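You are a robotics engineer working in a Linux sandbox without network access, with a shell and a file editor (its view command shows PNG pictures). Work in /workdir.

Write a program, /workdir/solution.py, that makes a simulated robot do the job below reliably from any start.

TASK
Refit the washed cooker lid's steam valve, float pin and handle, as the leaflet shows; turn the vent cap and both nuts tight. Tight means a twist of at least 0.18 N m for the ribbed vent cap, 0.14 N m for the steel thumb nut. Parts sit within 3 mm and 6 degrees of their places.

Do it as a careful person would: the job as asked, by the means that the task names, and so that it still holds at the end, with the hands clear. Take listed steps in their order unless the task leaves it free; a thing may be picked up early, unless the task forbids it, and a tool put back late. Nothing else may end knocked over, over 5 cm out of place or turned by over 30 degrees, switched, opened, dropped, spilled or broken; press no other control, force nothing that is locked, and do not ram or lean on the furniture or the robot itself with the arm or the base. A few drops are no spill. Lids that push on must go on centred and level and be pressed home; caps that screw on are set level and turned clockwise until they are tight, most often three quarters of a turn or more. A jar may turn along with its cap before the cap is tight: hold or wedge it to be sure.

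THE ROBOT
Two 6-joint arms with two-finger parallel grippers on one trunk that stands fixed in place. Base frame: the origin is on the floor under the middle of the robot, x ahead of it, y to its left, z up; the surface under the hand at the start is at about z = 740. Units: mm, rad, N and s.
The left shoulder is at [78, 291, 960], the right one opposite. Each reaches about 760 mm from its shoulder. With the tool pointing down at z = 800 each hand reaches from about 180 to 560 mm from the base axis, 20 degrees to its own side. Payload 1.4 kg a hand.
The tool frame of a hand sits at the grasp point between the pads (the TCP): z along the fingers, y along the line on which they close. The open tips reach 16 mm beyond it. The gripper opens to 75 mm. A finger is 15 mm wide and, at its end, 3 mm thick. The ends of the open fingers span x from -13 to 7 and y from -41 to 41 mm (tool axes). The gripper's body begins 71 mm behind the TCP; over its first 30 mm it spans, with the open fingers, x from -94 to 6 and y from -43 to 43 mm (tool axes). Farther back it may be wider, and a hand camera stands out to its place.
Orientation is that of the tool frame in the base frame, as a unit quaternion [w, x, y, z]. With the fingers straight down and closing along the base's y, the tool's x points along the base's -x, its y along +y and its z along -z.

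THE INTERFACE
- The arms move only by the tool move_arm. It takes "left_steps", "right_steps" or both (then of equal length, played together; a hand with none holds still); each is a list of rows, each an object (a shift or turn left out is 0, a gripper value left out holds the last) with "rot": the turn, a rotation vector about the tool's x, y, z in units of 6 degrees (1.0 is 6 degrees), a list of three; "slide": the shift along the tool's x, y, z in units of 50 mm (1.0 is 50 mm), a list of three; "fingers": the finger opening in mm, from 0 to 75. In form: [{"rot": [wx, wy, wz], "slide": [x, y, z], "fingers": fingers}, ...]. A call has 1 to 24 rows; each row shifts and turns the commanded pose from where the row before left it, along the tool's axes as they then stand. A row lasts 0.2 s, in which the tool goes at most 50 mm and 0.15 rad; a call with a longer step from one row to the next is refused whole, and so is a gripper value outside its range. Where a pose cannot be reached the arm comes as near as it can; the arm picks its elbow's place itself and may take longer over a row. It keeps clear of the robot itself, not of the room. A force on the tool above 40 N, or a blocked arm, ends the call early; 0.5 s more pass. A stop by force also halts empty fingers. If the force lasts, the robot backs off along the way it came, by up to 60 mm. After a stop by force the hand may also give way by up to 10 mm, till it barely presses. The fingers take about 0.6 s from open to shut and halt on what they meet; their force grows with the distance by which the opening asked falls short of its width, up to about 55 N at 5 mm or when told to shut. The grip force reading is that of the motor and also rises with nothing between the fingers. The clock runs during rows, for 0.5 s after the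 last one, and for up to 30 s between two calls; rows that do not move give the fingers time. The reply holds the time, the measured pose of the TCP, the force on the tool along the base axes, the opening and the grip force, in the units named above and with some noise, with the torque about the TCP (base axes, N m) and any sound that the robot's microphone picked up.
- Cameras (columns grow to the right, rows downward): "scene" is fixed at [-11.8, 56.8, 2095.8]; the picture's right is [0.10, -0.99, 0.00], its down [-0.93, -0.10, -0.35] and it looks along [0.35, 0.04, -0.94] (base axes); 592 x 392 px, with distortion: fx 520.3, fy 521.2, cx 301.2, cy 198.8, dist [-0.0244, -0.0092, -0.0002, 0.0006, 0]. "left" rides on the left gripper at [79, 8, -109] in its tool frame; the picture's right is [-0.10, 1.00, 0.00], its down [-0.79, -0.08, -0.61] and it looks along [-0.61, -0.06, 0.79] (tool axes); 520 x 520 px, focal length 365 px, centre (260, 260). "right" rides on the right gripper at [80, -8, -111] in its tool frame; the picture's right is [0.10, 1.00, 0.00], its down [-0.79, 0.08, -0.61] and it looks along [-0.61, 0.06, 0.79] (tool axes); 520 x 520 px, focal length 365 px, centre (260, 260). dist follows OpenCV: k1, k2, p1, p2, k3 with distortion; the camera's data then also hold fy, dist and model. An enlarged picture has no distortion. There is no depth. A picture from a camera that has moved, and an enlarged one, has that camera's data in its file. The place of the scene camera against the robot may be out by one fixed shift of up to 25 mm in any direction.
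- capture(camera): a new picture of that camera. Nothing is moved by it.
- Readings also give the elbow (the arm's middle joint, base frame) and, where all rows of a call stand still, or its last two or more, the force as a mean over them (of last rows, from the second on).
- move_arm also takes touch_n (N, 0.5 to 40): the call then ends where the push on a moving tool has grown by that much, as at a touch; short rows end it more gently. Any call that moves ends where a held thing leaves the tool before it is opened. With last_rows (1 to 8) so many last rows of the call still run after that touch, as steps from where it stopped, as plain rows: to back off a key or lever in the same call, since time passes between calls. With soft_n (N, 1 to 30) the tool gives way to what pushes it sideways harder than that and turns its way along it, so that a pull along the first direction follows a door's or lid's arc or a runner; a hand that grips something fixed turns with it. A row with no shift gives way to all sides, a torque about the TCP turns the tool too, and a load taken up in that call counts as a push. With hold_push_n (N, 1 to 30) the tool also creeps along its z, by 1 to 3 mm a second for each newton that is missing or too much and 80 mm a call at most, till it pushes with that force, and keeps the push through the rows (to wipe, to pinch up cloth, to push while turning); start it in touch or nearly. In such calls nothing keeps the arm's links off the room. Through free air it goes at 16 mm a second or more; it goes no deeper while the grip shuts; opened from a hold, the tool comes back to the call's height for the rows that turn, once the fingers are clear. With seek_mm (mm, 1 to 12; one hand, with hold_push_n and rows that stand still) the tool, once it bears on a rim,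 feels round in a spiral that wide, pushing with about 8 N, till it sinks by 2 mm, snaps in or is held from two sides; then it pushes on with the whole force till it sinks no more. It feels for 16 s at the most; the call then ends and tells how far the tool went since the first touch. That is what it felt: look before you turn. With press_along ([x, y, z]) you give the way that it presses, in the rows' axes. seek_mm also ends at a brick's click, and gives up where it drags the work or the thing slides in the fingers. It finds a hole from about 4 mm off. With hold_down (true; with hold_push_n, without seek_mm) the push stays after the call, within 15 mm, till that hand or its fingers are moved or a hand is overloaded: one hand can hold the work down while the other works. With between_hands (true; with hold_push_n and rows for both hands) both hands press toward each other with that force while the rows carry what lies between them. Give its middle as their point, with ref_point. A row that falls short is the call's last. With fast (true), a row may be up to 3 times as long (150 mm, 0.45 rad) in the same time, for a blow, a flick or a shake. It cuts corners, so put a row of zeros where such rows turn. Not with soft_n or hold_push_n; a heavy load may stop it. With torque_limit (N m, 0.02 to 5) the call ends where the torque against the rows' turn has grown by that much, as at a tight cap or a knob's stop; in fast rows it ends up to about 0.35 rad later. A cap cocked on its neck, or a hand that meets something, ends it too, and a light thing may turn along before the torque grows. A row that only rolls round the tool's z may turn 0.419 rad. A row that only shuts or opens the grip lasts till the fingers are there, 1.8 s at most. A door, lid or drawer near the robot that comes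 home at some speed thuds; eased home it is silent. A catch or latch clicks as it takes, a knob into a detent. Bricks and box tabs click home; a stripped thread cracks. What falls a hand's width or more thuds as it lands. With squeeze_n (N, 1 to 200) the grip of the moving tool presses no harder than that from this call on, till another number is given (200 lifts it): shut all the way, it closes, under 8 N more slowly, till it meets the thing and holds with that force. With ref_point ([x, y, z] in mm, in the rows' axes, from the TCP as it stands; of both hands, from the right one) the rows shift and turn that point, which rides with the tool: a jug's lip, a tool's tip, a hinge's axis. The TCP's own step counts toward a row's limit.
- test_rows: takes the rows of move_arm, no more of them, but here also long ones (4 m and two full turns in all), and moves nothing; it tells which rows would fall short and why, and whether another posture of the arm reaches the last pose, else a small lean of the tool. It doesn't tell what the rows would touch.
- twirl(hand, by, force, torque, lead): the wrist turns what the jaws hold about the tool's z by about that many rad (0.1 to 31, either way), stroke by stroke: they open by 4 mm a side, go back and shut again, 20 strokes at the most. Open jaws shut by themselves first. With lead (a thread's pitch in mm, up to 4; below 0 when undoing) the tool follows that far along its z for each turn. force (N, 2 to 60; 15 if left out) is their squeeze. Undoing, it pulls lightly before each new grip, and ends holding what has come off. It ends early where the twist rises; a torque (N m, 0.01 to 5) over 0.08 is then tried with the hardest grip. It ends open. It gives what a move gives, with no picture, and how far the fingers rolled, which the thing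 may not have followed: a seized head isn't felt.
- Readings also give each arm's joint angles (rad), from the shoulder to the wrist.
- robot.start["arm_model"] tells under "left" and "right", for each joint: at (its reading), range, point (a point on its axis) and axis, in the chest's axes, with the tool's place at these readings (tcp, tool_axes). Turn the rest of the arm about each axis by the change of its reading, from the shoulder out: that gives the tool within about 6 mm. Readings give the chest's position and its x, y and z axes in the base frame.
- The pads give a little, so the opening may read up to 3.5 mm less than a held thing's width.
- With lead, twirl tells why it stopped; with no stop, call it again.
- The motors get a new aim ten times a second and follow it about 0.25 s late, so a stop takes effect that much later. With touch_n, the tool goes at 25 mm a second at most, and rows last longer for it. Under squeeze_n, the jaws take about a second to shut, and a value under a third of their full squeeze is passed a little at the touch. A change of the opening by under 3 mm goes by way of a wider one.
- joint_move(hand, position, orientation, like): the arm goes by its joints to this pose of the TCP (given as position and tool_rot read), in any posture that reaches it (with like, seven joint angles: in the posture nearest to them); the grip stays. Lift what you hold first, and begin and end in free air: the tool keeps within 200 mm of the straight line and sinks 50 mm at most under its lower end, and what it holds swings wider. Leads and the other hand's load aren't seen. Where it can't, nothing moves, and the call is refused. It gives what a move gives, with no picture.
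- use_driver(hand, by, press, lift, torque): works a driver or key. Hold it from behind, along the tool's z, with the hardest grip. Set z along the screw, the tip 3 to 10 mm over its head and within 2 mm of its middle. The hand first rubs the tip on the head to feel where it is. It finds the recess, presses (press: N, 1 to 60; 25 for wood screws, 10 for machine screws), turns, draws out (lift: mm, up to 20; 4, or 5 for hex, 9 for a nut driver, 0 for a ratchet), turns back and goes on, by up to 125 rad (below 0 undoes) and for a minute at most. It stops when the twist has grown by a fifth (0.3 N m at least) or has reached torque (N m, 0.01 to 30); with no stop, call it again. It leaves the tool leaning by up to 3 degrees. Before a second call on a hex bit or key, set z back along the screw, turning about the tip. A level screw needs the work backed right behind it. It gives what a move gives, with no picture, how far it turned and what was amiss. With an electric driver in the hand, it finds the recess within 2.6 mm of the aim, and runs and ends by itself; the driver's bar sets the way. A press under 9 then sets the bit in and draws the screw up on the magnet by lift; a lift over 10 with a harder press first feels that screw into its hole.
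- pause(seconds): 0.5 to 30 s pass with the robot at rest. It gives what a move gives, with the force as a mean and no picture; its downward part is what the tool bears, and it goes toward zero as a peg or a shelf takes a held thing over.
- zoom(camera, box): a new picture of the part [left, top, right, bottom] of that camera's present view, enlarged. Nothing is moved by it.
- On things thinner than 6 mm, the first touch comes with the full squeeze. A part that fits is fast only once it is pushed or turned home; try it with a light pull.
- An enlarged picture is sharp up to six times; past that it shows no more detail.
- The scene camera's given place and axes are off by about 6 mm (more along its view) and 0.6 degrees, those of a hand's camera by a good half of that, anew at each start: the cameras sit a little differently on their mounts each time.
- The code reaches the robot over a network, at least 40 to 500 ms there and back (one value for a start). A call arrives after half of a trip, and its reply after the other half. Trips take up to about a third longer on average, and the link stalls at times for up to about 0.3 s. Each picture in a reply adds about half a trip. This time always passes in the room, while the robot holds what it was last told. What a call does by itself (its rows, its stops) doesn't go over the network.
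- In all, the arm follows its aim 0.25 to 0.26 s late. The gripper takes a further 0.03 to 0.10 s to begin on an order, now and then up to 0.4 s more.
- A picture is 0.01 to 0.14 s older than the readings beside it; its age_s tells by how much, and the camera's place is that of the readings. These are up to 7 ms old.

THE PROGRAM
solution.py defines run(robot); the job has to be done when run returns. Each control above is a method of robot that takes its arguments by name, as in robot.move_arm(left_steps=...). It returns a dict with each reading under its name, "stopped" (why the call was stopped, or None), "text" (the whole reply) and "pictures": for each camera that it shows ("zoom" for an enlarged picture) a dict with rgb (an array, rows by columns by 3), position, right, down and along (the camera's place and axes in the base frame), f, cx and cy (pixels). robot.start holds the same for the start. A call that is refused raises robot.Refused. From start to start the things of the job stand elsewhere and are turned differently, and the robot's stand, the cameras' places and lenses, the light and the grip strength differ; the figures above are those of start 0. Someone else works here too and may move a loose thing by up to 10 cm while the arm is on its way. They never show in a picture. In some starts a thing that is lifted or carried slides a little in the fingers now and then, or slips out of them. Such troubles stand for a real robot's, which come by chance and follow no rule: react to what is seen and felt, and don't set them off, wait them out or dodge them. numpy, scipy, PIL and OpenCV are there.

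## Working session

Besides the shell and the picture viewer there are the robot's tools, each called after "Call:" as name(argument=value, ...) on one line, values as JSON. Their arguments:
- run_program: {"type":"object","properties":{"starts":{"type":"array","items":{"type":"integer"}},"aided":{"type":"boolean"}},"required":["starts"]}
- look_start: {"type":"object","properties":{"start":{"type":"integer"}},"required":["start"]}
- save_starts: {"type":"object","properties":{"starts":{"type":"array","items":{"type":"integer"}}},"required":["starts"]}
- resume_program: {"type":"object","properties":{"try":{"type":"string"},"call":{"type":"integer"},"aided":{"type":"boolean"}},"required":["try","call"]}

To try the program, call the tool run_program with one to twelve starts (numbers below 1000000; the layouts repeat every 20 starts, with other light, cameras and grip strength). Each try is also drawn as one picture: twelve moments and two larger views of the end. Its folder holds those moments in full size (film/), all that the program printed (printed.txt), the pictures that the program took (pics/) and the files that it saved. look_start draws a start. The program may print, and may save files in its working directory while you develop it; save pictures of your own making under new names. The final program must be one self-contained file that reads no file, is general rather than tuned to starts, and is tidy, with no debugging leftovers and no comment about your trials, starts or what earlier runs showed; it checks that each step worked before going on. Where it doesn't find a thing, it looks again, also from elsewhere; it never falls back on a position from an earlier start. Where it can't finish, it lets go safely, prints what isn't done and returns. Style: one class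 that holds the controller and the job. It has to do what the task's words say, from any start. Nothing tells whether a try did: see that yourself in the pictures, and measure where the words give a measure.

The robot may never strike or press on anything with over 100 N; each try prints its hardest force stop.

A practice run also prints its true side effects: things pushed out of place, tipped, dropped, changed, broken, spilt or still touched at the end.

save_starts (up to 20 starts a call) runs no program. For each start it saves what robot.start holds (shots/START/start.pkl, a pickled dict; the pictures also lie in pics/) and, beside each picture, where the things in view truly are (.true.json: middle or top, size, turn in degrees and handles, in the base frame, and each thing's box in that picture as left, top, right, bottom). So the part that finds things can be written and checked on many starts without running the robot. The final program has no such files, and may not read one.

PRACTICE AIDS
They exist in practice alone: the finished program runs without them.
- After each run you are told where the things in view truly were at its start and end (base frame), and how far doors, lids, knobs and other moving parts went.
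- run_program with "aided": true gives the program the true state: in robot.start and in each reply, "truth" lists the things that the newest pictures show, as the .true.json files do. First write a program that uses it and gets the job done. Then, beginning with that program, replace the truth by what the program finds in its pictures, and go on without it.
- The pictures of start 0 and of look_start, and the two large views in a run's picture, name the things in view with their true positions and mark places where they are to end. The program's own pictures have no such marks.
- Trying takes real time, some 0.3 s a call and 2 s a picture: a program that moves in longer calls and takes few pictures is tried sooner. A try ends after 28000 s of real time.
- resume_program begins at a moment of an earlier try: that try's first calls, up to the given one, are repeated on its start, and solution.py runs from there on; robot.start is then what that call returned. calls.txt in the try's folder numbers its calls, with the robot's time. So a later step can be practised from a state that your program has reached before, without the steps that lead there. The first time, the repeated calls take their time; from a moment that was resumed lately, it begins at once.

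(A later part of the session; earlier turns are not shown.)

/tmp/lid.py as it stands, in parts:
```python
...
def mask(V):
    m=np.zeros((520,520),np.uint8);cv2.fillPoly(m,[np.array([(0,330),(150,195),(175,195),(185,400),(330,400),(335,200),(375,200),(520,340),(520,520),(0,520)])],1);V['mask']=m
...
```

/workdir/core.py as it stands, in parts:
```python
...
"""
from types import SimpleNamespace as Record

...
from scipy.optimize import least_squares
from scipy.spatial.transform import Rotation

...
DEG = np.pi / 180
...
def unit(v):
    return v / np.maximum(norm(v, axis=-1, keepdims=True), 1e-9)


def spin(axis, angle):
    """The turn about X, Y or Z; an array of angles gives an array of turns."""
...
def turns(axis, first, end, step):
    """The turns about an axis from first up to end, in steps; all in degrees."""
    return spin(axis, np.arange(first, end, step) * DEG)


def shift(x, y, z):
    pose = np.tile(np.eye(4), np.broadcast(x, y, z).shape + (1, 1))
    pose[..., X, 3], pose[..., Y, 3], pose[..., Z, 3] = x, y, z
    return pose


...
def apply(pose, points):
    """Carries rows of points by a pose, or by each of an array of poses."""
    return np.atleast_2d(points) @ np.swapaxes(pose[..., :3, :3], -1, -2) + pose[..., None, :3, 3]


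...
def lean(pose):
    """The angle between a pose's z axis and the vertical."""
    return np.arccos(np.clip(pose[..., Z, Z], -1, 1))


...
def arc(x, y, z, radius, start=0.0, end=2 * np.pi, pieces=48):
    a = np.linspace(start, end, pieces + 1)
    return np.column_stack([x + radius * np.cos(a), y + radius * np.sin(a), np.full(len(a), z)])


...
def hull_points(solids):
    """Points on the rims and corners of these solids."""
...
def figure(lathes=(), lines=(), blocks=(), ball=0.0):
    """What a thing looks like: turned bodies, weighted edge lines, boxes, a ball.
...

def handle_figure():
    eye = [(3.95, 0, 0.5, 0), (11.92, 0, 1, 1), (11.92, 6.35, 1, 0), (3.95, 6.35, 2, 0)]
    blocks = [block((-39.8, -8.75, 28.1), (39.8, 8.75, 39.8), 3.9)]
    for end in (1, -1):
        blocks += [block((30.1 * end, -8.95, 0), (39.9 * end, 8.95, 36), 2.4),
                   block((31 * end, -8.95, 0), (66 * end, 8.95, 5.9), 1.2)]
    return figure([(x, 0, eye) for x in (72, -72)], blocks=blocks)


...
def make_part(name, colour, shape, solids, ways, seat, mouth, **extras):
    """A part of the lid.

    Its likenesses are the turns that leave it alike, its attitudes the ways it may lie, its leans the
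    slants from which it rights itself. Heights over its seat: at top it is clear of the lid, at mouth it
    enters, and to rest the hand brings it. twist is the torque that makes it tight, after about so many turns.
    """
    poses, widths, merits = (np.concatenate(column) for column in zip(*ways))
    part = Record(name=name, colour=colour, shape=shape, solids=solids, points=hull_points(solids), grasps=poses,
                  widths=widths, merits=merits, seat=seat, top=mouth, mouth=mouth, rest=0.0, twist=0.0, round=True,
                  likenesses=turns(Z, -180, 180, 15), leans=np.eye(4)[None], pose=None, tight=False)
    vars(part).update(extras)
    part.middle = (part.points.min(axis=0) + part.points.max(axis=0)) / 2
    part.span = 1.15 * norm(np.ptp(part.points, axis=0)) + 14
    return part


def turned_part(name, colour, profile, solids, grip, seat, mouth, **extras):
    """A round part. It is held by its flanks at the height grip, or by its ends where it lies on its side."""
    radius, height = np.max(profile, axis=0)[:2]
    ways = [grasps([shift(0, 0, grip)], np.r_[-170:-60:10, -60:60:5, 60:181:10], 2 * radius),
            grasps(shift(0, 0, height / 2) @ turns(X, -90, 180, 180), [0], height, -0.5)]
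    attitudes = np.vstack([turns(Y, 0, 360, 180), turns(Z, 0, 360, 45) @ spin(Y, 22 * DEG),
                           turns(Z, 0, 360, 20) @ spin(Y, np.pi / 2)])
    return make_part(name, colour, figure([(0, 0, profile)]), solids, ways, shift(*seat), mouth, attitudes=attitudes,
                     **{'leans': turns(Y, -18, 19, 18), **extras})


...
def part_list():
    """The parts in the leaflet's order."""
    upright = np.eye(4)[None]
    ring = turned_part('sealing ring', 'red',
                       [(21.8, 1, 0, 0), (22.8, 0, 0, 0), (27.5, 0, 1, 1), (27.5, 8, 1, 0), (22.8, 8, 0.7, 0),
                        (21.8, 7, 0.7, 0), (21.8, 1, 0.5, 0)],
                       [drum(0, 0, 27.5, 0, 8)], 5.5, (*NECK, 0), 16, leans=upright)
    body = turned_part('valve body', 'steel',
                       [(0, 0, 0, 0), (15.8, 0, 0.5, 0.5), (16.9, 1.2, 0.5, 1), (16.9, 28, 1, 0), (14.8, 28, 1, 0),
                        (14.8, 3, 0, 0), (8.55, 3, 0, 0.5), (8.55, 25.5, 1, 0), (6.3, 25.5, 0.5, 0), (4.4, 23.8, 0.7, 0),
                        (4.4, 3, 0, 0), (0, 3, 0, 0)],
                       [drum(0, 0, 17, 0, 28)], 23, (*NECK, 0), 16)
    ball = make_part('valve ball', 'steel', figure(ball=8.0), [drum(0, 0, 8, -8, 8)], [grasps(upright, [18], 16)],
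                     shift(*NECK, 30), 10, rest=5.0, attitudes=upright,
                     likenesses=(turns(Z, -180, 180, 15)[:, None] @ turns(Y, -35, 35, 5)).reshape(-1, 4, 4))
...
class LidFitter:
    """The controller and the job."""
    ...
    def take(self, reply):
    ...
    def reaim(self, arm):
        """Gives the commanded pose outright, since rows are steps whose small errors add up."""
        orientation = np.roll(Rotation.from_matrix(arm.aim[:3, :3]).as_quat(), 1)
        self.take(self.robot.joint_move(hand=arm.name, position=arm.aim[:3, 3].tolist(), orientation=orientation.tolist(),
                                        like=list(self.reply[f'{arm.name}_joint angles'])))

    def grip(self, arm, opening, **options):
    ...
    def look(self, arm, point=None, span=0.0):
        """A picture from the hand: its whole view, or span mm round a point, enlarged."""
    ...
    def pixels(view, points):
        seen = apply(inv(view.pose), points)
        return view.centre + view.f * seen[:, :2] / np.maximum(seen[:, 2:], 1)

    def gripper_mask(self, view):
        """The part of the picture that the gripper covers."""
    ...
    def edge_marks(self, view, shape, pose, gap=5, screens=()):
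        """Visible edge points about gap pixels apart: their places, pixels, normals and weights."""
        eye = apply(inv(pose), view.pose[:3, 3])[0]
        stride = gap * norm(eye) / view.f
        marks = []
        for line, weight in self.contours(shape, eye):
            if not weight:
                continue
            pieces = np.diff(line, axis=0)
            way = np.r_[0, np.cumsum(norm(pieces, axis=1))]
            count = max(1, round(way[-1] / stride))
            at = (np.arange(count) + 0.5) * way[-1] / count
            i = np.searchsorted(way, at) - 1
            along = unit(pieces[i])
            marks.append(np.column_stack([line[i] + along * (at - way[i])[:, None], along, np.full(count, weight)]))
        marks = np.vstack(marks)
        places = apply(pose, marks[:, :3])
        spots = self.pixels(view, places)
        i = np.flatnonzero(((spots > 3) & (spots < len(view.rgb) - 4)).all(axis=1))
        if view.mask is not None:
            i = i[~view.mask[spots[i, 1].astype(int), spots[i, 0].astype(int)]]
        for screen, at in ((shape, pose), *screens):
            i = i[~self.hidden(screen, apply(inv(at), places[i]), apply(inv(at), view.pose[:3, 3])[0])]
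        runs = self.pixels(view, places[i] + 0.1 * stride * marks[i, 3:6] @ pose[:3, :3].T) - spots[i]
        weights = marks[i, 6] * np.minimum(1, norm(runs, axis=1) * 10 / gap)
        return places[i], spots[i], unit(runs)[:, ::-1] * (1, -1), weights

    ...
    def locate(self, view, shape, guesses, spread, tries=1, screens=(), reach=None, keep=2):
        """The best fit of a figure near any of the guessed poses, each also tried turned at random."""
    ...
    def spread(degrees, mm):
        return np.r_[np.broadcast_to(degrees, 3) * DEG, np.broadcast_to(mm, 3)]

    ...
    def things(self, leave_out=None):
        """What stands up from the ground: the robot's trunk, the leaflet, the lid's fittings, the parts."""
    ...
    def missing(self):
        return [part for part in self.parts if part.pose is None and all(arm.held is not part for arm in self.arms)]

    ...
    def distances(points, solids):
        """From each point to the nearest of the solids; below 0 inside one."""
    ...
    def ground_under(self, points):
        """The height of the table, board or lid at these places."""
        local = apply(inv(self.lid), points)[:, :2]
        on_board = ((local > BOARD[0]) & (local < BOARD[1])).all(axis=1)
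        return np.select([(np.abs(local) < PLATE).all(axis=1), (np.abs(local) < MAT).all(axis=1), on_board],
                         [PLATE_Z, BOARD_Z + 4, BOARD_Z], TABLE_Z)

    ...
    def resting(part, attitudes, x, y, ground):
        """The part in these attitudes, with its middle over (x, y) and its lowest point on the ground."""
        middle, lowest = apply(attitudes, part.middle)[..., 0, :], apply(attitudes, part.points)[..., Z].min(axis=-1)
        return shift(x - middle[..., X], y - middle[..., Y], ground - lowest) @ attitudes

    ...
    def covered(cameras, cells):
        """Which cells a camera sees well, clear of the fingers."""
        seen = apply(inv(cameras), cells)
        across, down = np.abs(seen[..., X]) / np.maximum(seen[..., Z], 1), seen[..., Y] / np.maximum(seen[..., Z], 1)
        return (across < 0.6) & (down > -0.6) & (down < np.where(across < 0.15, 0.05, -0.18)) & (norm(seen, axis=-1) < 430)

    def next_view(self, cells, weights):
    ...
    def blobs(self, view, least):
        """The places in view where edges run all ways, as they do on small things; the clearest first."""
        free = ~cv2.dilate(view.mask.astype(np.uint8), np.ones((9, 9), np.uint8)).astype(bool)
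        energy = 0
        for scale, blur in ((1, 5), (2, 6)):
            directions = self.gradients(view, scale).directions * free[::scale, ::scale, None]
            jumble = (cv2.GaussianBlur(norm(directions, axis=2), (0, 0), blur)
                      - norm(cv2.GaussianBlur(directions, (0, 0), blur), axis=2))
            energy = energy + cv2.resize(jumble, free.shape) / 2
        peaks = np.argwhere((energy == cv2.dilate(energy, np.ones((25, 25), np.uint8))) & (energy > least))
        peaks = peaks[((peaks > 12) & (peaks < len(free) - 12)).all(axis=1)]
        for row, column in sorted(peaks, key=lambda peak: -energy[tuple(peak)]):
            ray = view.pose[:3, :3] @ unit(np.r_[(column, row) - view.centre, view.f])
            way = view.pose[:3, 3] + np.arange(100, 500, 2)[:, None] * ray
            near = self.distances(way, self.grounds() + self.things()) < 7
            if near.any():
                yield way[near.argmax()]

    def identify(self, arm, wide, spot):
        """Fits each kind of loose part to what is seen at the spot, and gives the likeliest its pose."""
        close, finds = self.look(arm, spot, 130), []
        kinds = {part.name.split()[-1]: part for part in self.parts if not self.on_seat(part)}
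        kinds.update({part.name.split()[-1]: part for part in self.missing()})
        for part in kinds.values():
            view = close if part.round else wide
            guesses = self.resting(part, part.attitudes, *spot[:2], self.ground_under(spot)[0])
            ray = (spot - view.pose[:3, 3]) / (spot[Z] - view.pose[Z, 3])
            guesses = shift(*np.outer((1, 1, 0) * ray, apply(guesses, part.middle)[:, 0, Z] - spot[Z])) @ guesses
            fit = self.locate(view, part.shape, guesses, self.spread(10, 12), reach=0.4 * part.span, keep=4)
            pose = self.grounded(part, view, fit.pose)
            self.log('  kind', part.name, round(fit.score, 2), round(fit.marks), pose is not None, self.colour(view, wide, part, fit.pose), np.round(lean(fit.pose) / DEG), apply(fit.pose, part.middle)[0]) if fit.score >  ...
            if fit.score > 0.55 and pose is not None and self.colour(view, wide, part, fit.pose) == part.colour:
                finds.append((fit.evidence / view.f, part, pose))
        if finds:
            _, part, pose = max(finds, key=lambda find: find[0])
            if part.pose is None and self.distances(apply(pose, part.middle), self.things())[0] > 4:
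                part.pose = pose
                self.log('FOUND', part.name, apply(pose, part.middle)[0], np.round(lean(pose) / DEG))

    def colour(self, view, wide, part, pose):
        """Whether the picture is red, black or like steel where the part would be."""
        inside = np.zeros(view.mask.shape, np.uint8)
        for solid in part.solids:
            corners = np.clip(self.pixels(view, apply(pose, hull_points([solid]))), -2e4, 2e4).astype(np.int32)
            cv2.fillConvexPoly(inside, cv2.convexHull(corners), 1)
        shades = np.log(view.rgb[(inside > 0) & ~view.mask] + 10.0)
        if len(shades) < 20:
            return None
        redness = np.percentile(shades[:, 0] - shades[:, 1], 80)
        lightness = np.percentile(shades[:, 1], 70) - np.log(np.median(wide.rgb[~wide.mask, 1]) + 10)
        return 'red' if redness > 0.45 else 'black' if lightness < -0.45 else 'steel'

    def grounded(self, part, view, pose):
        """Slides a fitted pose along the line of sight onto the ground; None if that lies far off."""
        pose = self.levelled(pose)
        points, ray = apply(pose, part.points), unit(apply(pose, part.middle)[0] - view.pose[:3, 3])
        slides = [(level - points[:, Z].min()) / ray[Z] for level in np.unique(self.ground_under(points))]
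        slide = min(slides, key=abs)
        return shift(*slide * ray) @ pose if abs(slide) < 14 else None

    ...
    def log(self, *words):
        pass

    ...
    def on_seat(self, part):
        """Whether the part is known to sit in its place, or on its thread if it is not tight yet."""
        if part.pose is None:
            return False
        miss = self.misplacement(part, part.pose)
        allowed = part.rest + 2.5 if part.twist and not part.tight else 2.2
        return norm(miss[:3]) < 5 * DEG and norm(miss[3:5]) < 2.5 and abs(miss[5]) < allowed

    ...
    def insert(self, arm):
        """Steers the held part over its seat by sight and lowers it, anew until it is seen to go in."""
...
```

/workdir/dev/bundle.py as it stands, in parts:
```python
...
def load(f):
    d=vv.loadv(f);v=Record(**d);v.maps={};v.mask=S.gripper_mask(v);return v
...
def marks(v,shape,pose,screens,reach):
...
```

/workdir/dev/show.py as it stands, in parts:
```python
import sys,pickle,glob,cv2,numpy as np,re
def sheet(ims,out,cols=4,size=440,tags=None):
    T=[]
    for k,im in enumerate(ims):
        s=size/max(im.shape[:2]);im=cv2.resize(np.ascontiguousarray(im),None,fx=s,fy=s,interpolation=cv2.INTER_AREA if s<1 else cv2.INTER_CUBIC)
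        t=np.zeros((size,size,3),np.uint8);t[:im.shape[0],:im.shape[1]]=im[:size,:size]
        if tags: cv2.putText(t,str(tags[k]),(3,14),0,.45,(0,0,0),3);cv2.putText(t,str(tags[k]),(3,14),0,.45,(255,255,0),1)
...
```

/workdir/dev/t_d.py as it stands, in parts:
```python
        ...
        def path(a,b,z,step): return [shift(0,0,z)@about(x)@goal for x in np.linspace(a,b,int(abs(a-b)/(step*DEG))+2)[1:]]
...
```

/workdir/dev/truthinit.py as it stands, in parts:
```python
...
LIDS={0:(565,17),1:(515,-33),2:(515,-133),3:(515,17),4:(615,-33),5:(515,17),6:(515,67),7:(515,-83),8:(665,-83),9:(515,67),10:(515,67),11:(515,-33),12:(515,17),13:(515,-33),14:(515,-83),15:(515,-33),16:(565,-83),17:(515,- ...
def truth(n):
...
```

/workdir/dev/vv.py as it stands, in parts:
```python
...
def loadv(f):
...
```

View /tmp/a.png

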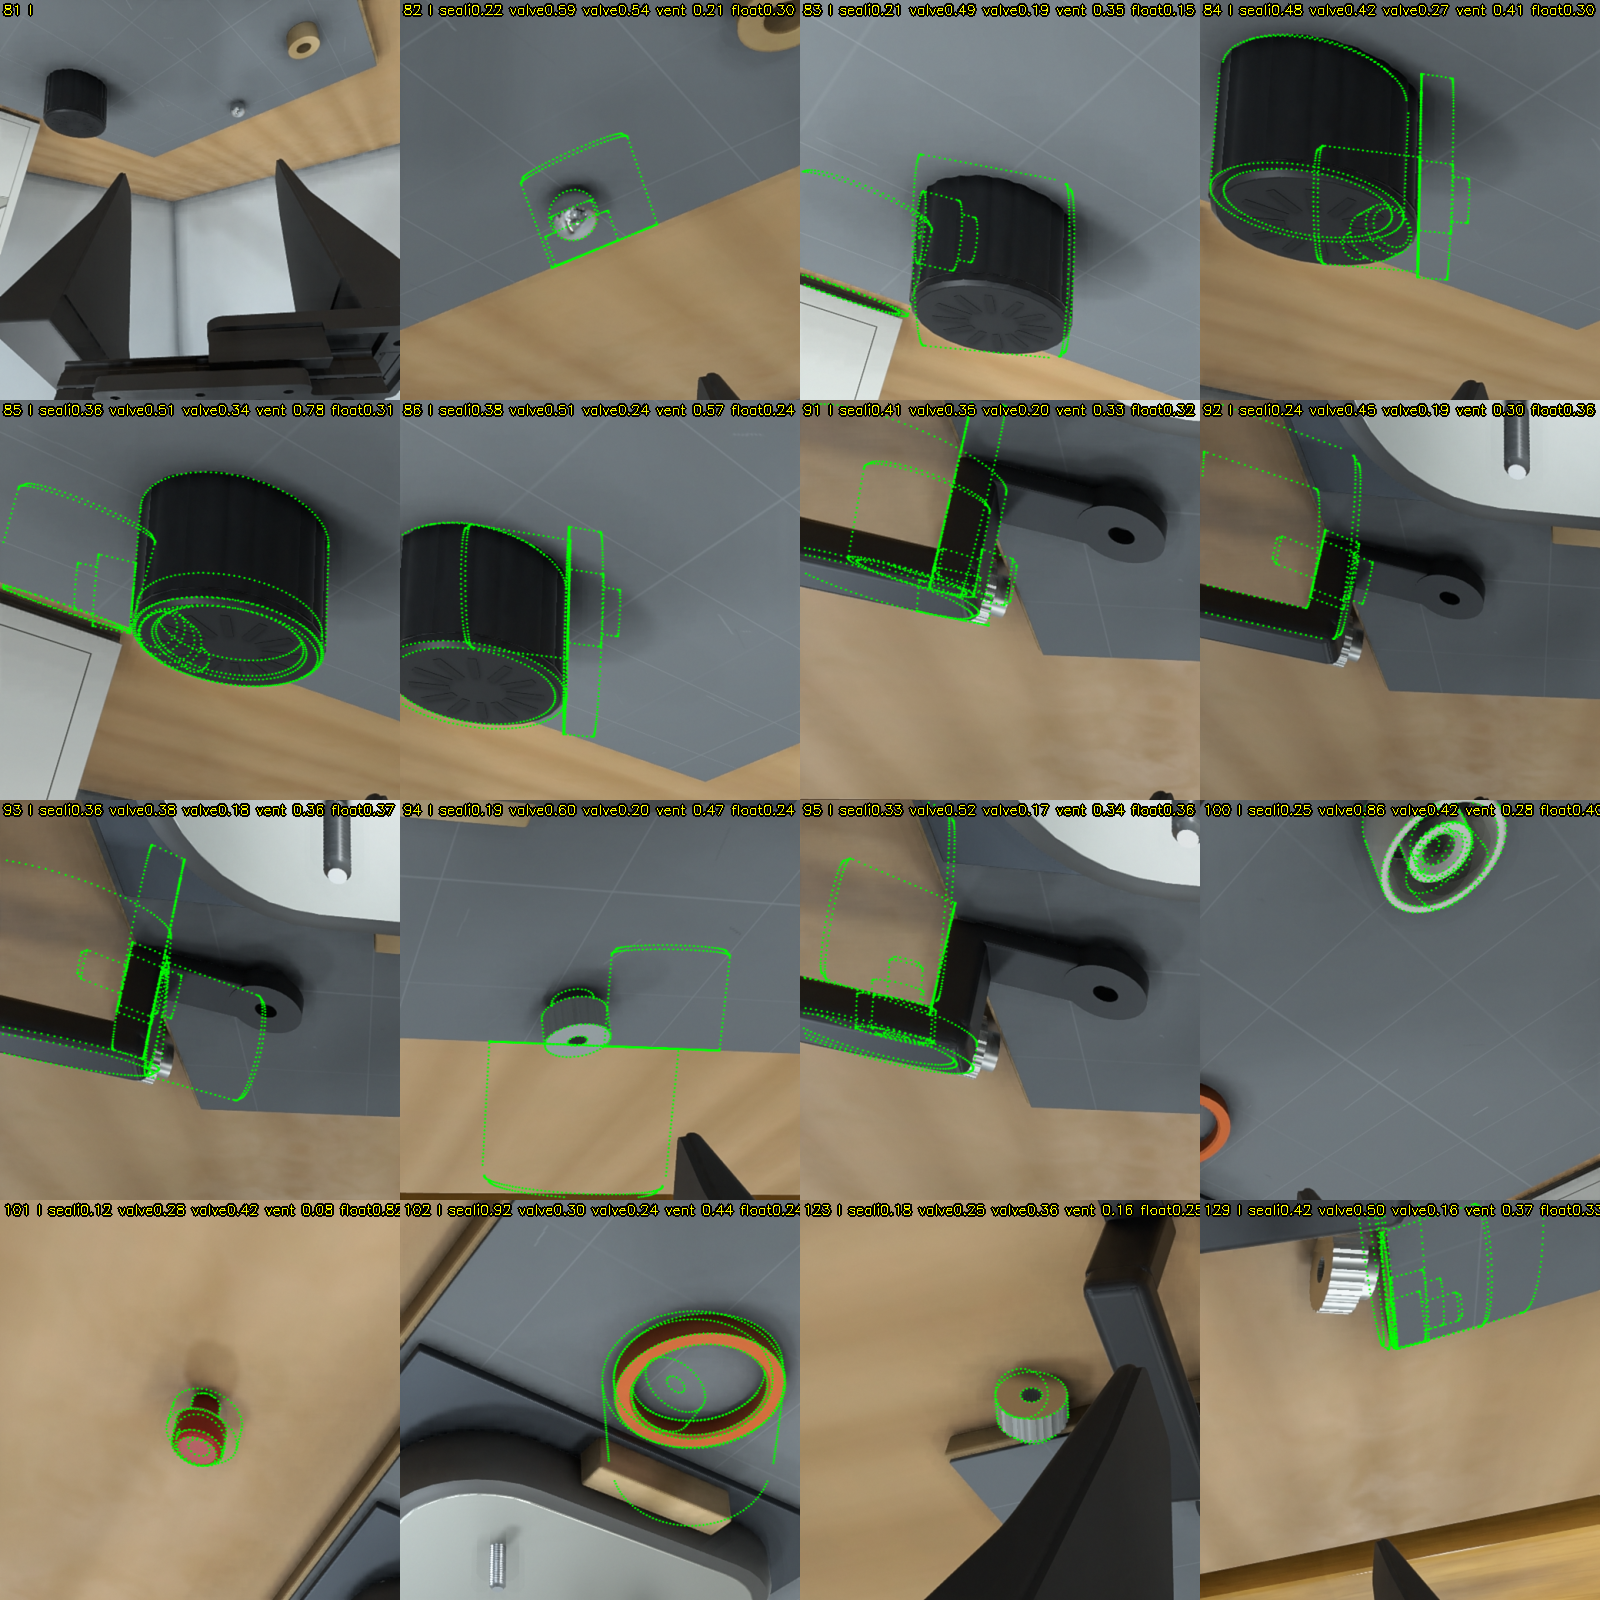

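```bash
cd /workdir; python3 - <<'E'
def sub(path,a,b,n=1):
    s=open(path).read(); assert s.count(a)>=1,(path,a); open(path,'w').write(s.replace(a,b,n))
sub('src/30_see.py',"""        weights = marks[i, 6] * np.minimum(1, norm(runs, axis=1) * 10 / gap)
        return""","""        crowding = np.exp(-3.5 * cdist(spots[i], spots[i], 'sqeuclidean') / gap ** 2).sum(axis=1)
        return""")
sub('src/30_see.py',"unit(runs)[:, ::-1] * (1, -1), weights","unit(runs)[:, ::-1] * (1, -1), marks[i, 6] / crowding")
sub('src/30_see.py','''their places, pixels, normals and weights."""''','''their places, pixels, normals and weights.

        Points that fall together in the picture share their weight.
        """''')
sub('src/10_head.py',"from scipy.spatial.transform","from scipy.spatial.distance import cdist\nfrom scipy.spatial.transform")
sub('src/20_arm.py',"""        self.take(self.robot.joint_move(hand=arm.name, position=arm.aim[:3, 3].tolist(), orientation=orientation.tolist(),
                                        like=list(self.reply[f'{arm.name}_joint angles'])))
""","""        with suppress(self.robot.Refused):
            self.take(self.robot.joint_move(hand=arm.name, position=arm.aim[:3, 3].tolist(), orientation=orientation.tolist(),
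                                            like=list(self.reply[f'{arm.name}_joint angles'])))
""")
sub('src/10_head.py',"from types import","from contextlib import suppress\nfrom types import")
p='src/17_parts.py'
sub(p,"""    attitudes = np.vstack([turns(Y, 0, 360, 180), turns(Z, 0, 360, 45) @ spin(Y, 22 * DEG),
                           turns(Z, 0, 360, 20) @ spin(Y, np.pi / 2)])
    return make_part(name, colour, figure([(0, 0, profile)]), solids, ways, shift(*seat), mouth, attitudes=attitudes,
                     **{'leans': turns(Y, -18, 19, 18), **extras})
""","""    return make_part(name, colour, figure([(0, 0, profile)]), solids, ways, shift(*seat), mouth,
                     **{'attitudes': np.vstack([STANDING, TOPPLED]), 'leans': turns(Y, -18, 19, 18), **extras})
""")
sub(p,"16, leans=upright)","16, attitudes=STANDING, leans=upright)")
sub(p,"def handle_figure():","""STANDING = np.vstack([np.eye(4)[None], turns(Z, 0, 360, 60) @ spin(Y, 22 * DEG)])
TOPPLED = np.vstack([turns(Z, 0, 360, 22.5) @ spin(Y, np.pi / 2), spin(Y, np.pi)[None]])


def handle_figure():""")
sub(p,"    part.span = 1.15 * norm(np.ptp(part.points, axis=0)) + 14\n","    part.radius = norm(part.points - part.middle, axis=1).max()\n    part.span = 2.4 * part.radius + 18\n")
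p='src/45_search.py'
s=open(p).read()
a=s.index('    def identify(');b=s.index('    def grounded(')
s=s[:a]+'''    def identify(self, arm, wide, spot):
        """Looks closely at a spot, and gives its pose to the missing part that is seen there."""
        finds = self.matches(wide, self.look(arm, spot, 130), spot)
        if finds:
            _, part, pose = max(finds, key=lambda find: find[0])
            if part.pose is None and self.distances(apply(pose, part.middle), self.things())[0] > 4:
                part.pose = pose
                self.log('FOUND', part.name, apply(pose, part.middle)[0], np.round(lean(pose) / DEG))

    def matches(self, wide, close, spot):
        """The kinds of loose part that fit what is seen at the spot, each with its evidence and pose."""
        kinds = {part.kind: part for part in [part for part in self.parts if not self.on_seat(part)] + self.missing()}
        red, dark = self.shades(wide, close, [spot + arc(0, 0, 0, 14)])
        likely = {'red': red > 0.03, 'black': dark > 0.15, 'steel': red < 0.4 and dark < 0.7}
        ray, finds = (spot - wide.pose[:3, 3]) / (spot[Z] - wide.pose[Z, 3]), []
        for part in (part for part in kinds.values() if likely[part.colour]):
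            view = close if part.round else wide
            guesses = self.resting(part, part.attitudes, *spot[:2], self.ground_under(spot)[0])
            guesses = shift(*np.outer((1, 1, 0) * ray, apply(guesses, part.middle)[:, 0, Z] - spot[Z])) @ guesses
            fit = self.locate(view, part.shape, guesses, self.spread(10, 12), reach=part.radius + 2, keep=3)
            pose = self.grounded(part, view, fit.pose)
            shades = self.shades(wide, view, [apply(fit.pose, hull_points([solid])) for solid in part.solids])
            colour = 'red' if shades[0] > 0.2 else 'black' if shades[1] > 0.6 else 'steel'
            self.note(part, fit, pose, shades, red, dark)
            if fit.score > 0.55 and pose is not None and colour == part.colour:
                finds.append((fit.evidence / view.f, part, pose))
        return finds

    def note(self, part, fit, pose, *a):
        if fit.score > 0.4:
            self.log('  kind', part.name, round(fit.score, 2), round(fit.marks), pose is not None, np.round(a[0], 2), np.round(lean(fit.pose) / DEG), apply(fit.pose, part.middle)[0])

    def shades(self, wide, view, hulls):
        """The shares of red and of dark pixels within these hulls of points."""
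        inside = np.zeros(view.mask.shape, np.uint8)
        for hull in hulls:
            cv2.fillConvexPoly(inside, cv2.convexHull(np.clip(self.pixels(view, hull), -2e4, 2e4).astype(np.int32)), 1)
        red, green, _ = view.rgb[(inside > 0) & ~view.mask].T + 10.0
        usual = np.median(wide.rgb[~wide.mask, 1]) + 10
        return np.array([(red > 1.6 * green).sum(), (green < 0.64 * usual).sum()]) / max(len(red), 1)

'''+s[b:]
s=s.replace("""        return (across < 0.6) & (down > -0.6) & (down < np.where(across < 0.15, 0.05, -0.18)) & (norm(seen, axis=-1) < 430)
""","""        steep = cameras[..., None, Z, 3] - cells[:, Z] > 0.62 * norm(seen, axis=-1)
        return (across < 0.55) & (down > -0.57) & (down < np.where(across < 0.13, 0.03, -0.2)) & (seen[..., Z] < 400) & steep
""")
s=s.replace("            if near.any():\n","            if near.any() and ray[Z] < -0.55:\n")
open(p,'w').write(s)
sub('src/17_parts.py',"part = Record(name=name, colour=colour,","part = Record(name=name, kind=name.split()[-1], colour=colour,")
E
./build.sh
cat > dev/ev.py <<'E'
# ev.py RUN k m: offline identification on saved close views -> /tmp/ev_k.pkl
import sys,glob,pickle,time;sys.path.insert(0,'/workdir/dev');sys.path.insert(0,'/workdir')
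from core import *
import truthinit
from vv import loadv
cv2.setNumThreads(1)
k,m=int(sys.argv[2]),int(sys.argv[3]);R=[];lim=int(sys.argv[4]) if len(sys.argv)>4 else 28
for d in sorted(glob.glob(f'/workdir/runs/{sys.argv[1]}_start*'))[k::m]:
    n=int(d.split('start')[1]);T=truthinit.truth(n)
    s=LidFitter(Record(start=pickle.load(open(f'/workdir/shots/0/start.pkl','rb'))));c=0
    for f in sorted(glob.glob(d+'/v/*.pkl')):
        v=Record(**loadv(f))
        if v.step!='search': continue
        v.maps={};v.mask=s.gripper_mask(v);s.lid=v.lid
        if v.point is None: wide=v;continue
        ray=unit(v.point-v.pose[:3,3])
        if ray[2]>-.55 or c>=lim: continue
        c+=1;off=np.r_[s.lid[:2,3]-truthinit.LIDS[n%20],0];rec=dict(n=n,id=v.id,fits=[],near=[]);t0=time.process_time()
        for t in T:
            key=next((x for x in ('ring','body','ball','cap','pin','handle','nut') if x in t['name'].split()),None)
            if key and norm(np.cross(t['centre']+off-v.point,ray))<max(t['size'])/2+(9 if key!='cap' else 14): rec['near'].append(key)
        def note(part,fit,pose,sh,red,dark):
            c=apply(fit.pose if pose is None else pose,part.middle)[0]-off
            t=min((t for t in T if part.kind in t['name'].split()),key=lambda t:norm(c-t['centre']));e=c-t['centre'];rec['rd']=(red,dark)
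            rec['fits'].append(dict(kind=part.kind,score=fit.score,marks=fit.marks,ev=fit.evidence,ok=pose is not None,sh=sh,err=norm(e),side=norm(np.cross(e,ray)),ez=e[2],tilt=lean(fit.pose)/DEG,tt=t['tilt'],pose=fit.pose,raw=apply(fit.pose,part.middle)[0][2]-t['centre'][2]))
        s.note=note;F=s.matches(wide,v,v.point);rec['t']=time.process_time()-t0
        rec['best']=max(F,key=lambda f:f[0])[1].kind if F else None;R.append(rec)
pickle.dump(R,open(f'/tmp/ev_{k}.pkl','wb'))
E
cat > dev/evs.py <<'E'
import pickle,numpy as np,sys
R=sum((pickle.load(open(f'/tmp/ev_{k}.pkl','rb')) for k in (0,1)),[]);np.set_printoptions(precision=2,suppress=True,linewidth=200)
print(len(R),'views, s each',np.mean([r['t'] for r in R]))
for k in ('ring','body','ball','cap','pin','handle','nut'):
    A=[(r,f) for r in R for f in r['fits'] if f['kind']==k]
    good=lambda f:f['side']<13 and (k=='ball' or abs(f['tilt']-f['tt'])<12)
    G=[(r,f) for r,f in A if good(f)];B=sorted([(r,f) for r,f in A if not good(f) and f['ok']],key=lambda x:-x[1]['score'])
    print(k,'near',sum(k in r['near'] for r in R),'good',len(G),'score',np.percentile([f['score'] for r,f in G],[0,10,25,50,100]),'red',np.percentile([f['sh'][0] for r,f in G],[0,100]),'dark',np.percentile([f['sh'][1] for r,f in G],[0,10,90,100]),'rawz',np.percentile([f['raw'] for r,f in G],[0,10,50,90,100]))
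    print('   false',[f"{r['n']}:{r['id']} {f['score']:.2f} m{f['marks']:.0f} e{f['side']:.0f} t{f['tilt']:.0f} {f['sh'][0]:.1f}/{f['sh'][1]:.1f} {r['near']}" for r,f in B[:5]])
    print('   unfit',[f"{r['n']}:{r['id']}" for r in R if k in r['near'] and r['best']!=k][:30])
print('WRONG',[(r['n'],r['id'],r['best'],r['near']) for r in R if r['best'] and not any(f['kind']==r['best'] and f['err']<15 and abs(f['ez'])<6 and (f['kind']=='ball' or abs(f['tilt']-f['tt'])<12) for f in r['fits'])])
E
export OMP_NUM_THREADS=1 OPENBLAS_NUM_THREADS=1; (python3 dev/ev.py 031 0 2 & python3 dev/ev.py 031 1 2; wait); python3 dev/evs.py
```

```text
1414 core.py
209 views, s each 2.1918251111100466
ring near 20 good 20 score [0.28 0.39 0.46 0.57 0.93] red [0.36 0.86] dark [0.33 0.33 0.89 0.99] rawz [-15.04  -3.82   0.92  10.91  23.95]
   false ["49:89 0.20 m256 e132 t26 0.1/0.5 ['pin']", "52:107 0.10 m271 e328 t23 0.2/0.3 ['pin']", "45:103 0.08 m271 e116 t3 0.2/0.2 ['pin']", "40:133 0.06 m277 e320 t22 0.1/0.1 ['pin']", "54:102 0.06 m237 e296 t2 0.2/0.2 ['pin']"]
   unfit ['40:98', '40:105', '43:166', '49:108', '52:115', '52:116', '56:95', '56:96', '56:100']
body near 24 good 22 score [0.41 0.75 0.76 0.81 0.91] red [0. 0.] dark [0.22 0.28 0.49 0.63] rawz [-10.06  -4.05  -1.7   -1.05   1.14]
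   false ["54:83 0.77 m56 e3 t179 0.0/0.2 ['body']", '52:180 0.58 m39 e245 t92 0.0/0.0 []', '40:143 0.57 m67 e333 t95 0.0/1.0 []', '54:128 0.56 m88 e261 t90 0.0/0.1 []', '45:228 0.51 m67 e274 t91 0.0/1.0 []']
   unfit ['43:186', '44:86', '44:87']
ball near 16 good 16 score [0.27 0.28 0.37 0.49 0.7 ] red [0.   0.01] dark [0.17 0.17 0.42 0.56] rawz [-20.11 -11.1   -2.     2.14   4.84]
   false ["43:138 0.51 m37 e167 t0 0.0/0.4 ['body']", "56:134 0.46 m38 e151 t0 0.0/0.5 ['body']", "52:98 0.43 m35 e136 t0 0.0/0.4 ['body']", "44:81 0.42 m33 e73 t0 0.8/0.9 ['pin']", "54:102 0.42 m36 e230 t0 0.7/0.8 ['pin']"]
   unfit ['45:135', '45:172', '52:108', '52:117', '52:151', '56:82', '56:83', '56:151', '56:152', '44:78', '44:79']
cap near 14 good 5 score [0.4  0.5  0.66 0.71 0.78] red [0. 0.] dark [0.92 0.93 0.96 0.96] rawz [-13.81  -9.05  -1.38   1.31   2.3 ]
   false ['45:228 0.62 m75 e410 t87 0.0/1.0 []', "44:103 0.60 m156 e325 t1 0.4/0.5 ['ring']", "56:88 0.54 m93 e262 t90 0.0/0.6 ['handle']", '52:199 0.51 m171 e561 t89 0.0/0.0 []', "52:85 0.51 m225 e2 t179 0.0/0.9 ['cap']"]
   unfit ['43:83', '45:129', '45:149', '49:90', '52:83', '52:85', '56:108', '51:79', '51:80', '54:89']
pin near 8 good 8 score [0.71 0.72 0.74 0.76 0.82] red [0.85 0.93] dark [0.67 0.76 0.96 0.97] rawz [-6.23 -5.72 -2.95 -1.32  0.84]
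   false ["56:95 0.34 m71 e173 t95 0.3/0.8 ['ring']", "45:102 0.33 m65 e147 t92 0.1/0.5 ['ring']", "49:109 0.31 m72 e97 t4 0.8/1.0 ['ring']", "56:100 0.27 m67 e164 t87 0.3/0.5 ['ring']", "54:108 0.27 m68 e244 t94 0.2/0.3 ['ring']"]
   unfit []
handle near 43 good 10 score [0.28 0.3  0.31 0.46 0.79] red [0.   0.01] dark [0.58 0.62 0.91 0.92] rawz [-9.34 -3.6   4.71 18.66 19.87]
   false ["59:80 0.55 m40 e50 t1 0.0/1.0 ['handle']", '45:207 0.46 m49 e166 t98 0.0/0.4 []', '40:183 0.44 m70 e179 t9 0.0/0.7 []', "56:88 0.43 m44 e40 t4 0.0/0.9 ['handle']", '43:157 0.41 m83 e177 t101 0.0/0.8 []']
   unfit ['40:80', '40:119', '40:120', '40:164', '43:92', '43:93', '43:95', '43:123', '43:124', '43:129', '43:161', '45:91', '45:93', '45:156', '45:221', '49:97', '52:194', '56:88', '56:89', '56:128', '56:142', '56:170', '56:172', '41:88', '41:89', '44:110', '44:117', '44:119', '44:146', '44:147']
nut near 15 good 13 score [0.55 0.66 0.69 0.74 0.78] red [0. 0.] dark [0.07 0.09 0.4  0.44] rawz [0.27 0.43 1.59 2.73 3.69]
   false ["40:80 0.57 m110 e61 t1 0.0/0.8 ['handle']", "44:153 0.55 m103 e94 t5 0.0/0.8 ['handle']", "56:128 0.51 m99 e47 t3 0.0/1.0 ['handle']", "44:119 0.50 m111 e81 t3 0.0/0.4 ['handle']", "45:93 0.48 m104 e140 t1 0.0/0.9 ['handle']"]
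   unfit ['40:79', '43:95', '54:145']
WRONG [(45, 228, 'cap', []), (52, 180, 'body', []), (44, 139, 'ball', ['ball']), (54, 83, 'body', ['body']), (54, 128, 'body', []), (59, 80, 'handle', ['handle'])]
```

```bash
cd /workdir; cat > dev/evv.py <<'E'
import sys,glob,pickle;sys.path.insert(0,'/workdir/dev');sys.path.insert(0,'/workdir')
from core import *
from vv import loadv
from show import sheet
R=sum((pickle.load(open(f'/tmp/ev_{k}.pkl','rb')) for k in (0,1)),[]);s=LidFitter(Record(start=pickle.load(open(f'/workdir/shots/0/start.pkl','rb'))));ims=[];tags=[]
for a in sys.argv[2:]:
    k,n,i=a.split(':');n,i=int(n),int(i);r=next(r for r in R if (r['n'],r['id'])==(n,i));p=next(p for p in s.parts if p.kind==k);f=next((f for f in r['fits'] if f['kind']==k),None)
    d=glob.glob(f'/workdir/runs/{sys.argv[1]}_start{n}')[0];v=Record(**loadv(f'{d}/v/{i:04d}.pkl'));pt=v.point
    while k=='handle' and v.point is not None: i-=1;v=Record(**loadv(f'{d}/v/{i:04d}.pkl'))
    v.mask=s.gripper_mask(v);im=v.rgb.copy()
    if f:
        for q in s.edge_marks(v,p.shape,f['pose'])[1]: cv2.circle(im,tuple(np.round(q*8).astype(int)),6,(0,255,0),-1,cv2.LINE_AA,3)
    cv2.circle(im,tuple(s.pixels(v,pt)[0].astype(int)),3,(255,0,255),-1)
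    ims.append(im);tags.append(a+(f" {f['score']:.2f} t{f['tilt']:.0f} z{f['raw']:.0f}" if f else f" gate {r.get('rd')}"))
sheet(ims,'/tmp/a.png',4,400,tags)
E
python3 dev/evv.py 031 ring:40:98 ring:43:166 ring:49:108 ring:56:95 cap:43:83 cap:45:129 cap:51:79 cap:54:89 ball:45:135 ball:52:108 ball:56:82 ball:44:78 handle:40:80 handle:43:95 handle:41:88 handle:44:110
```

```text
(no output)
```

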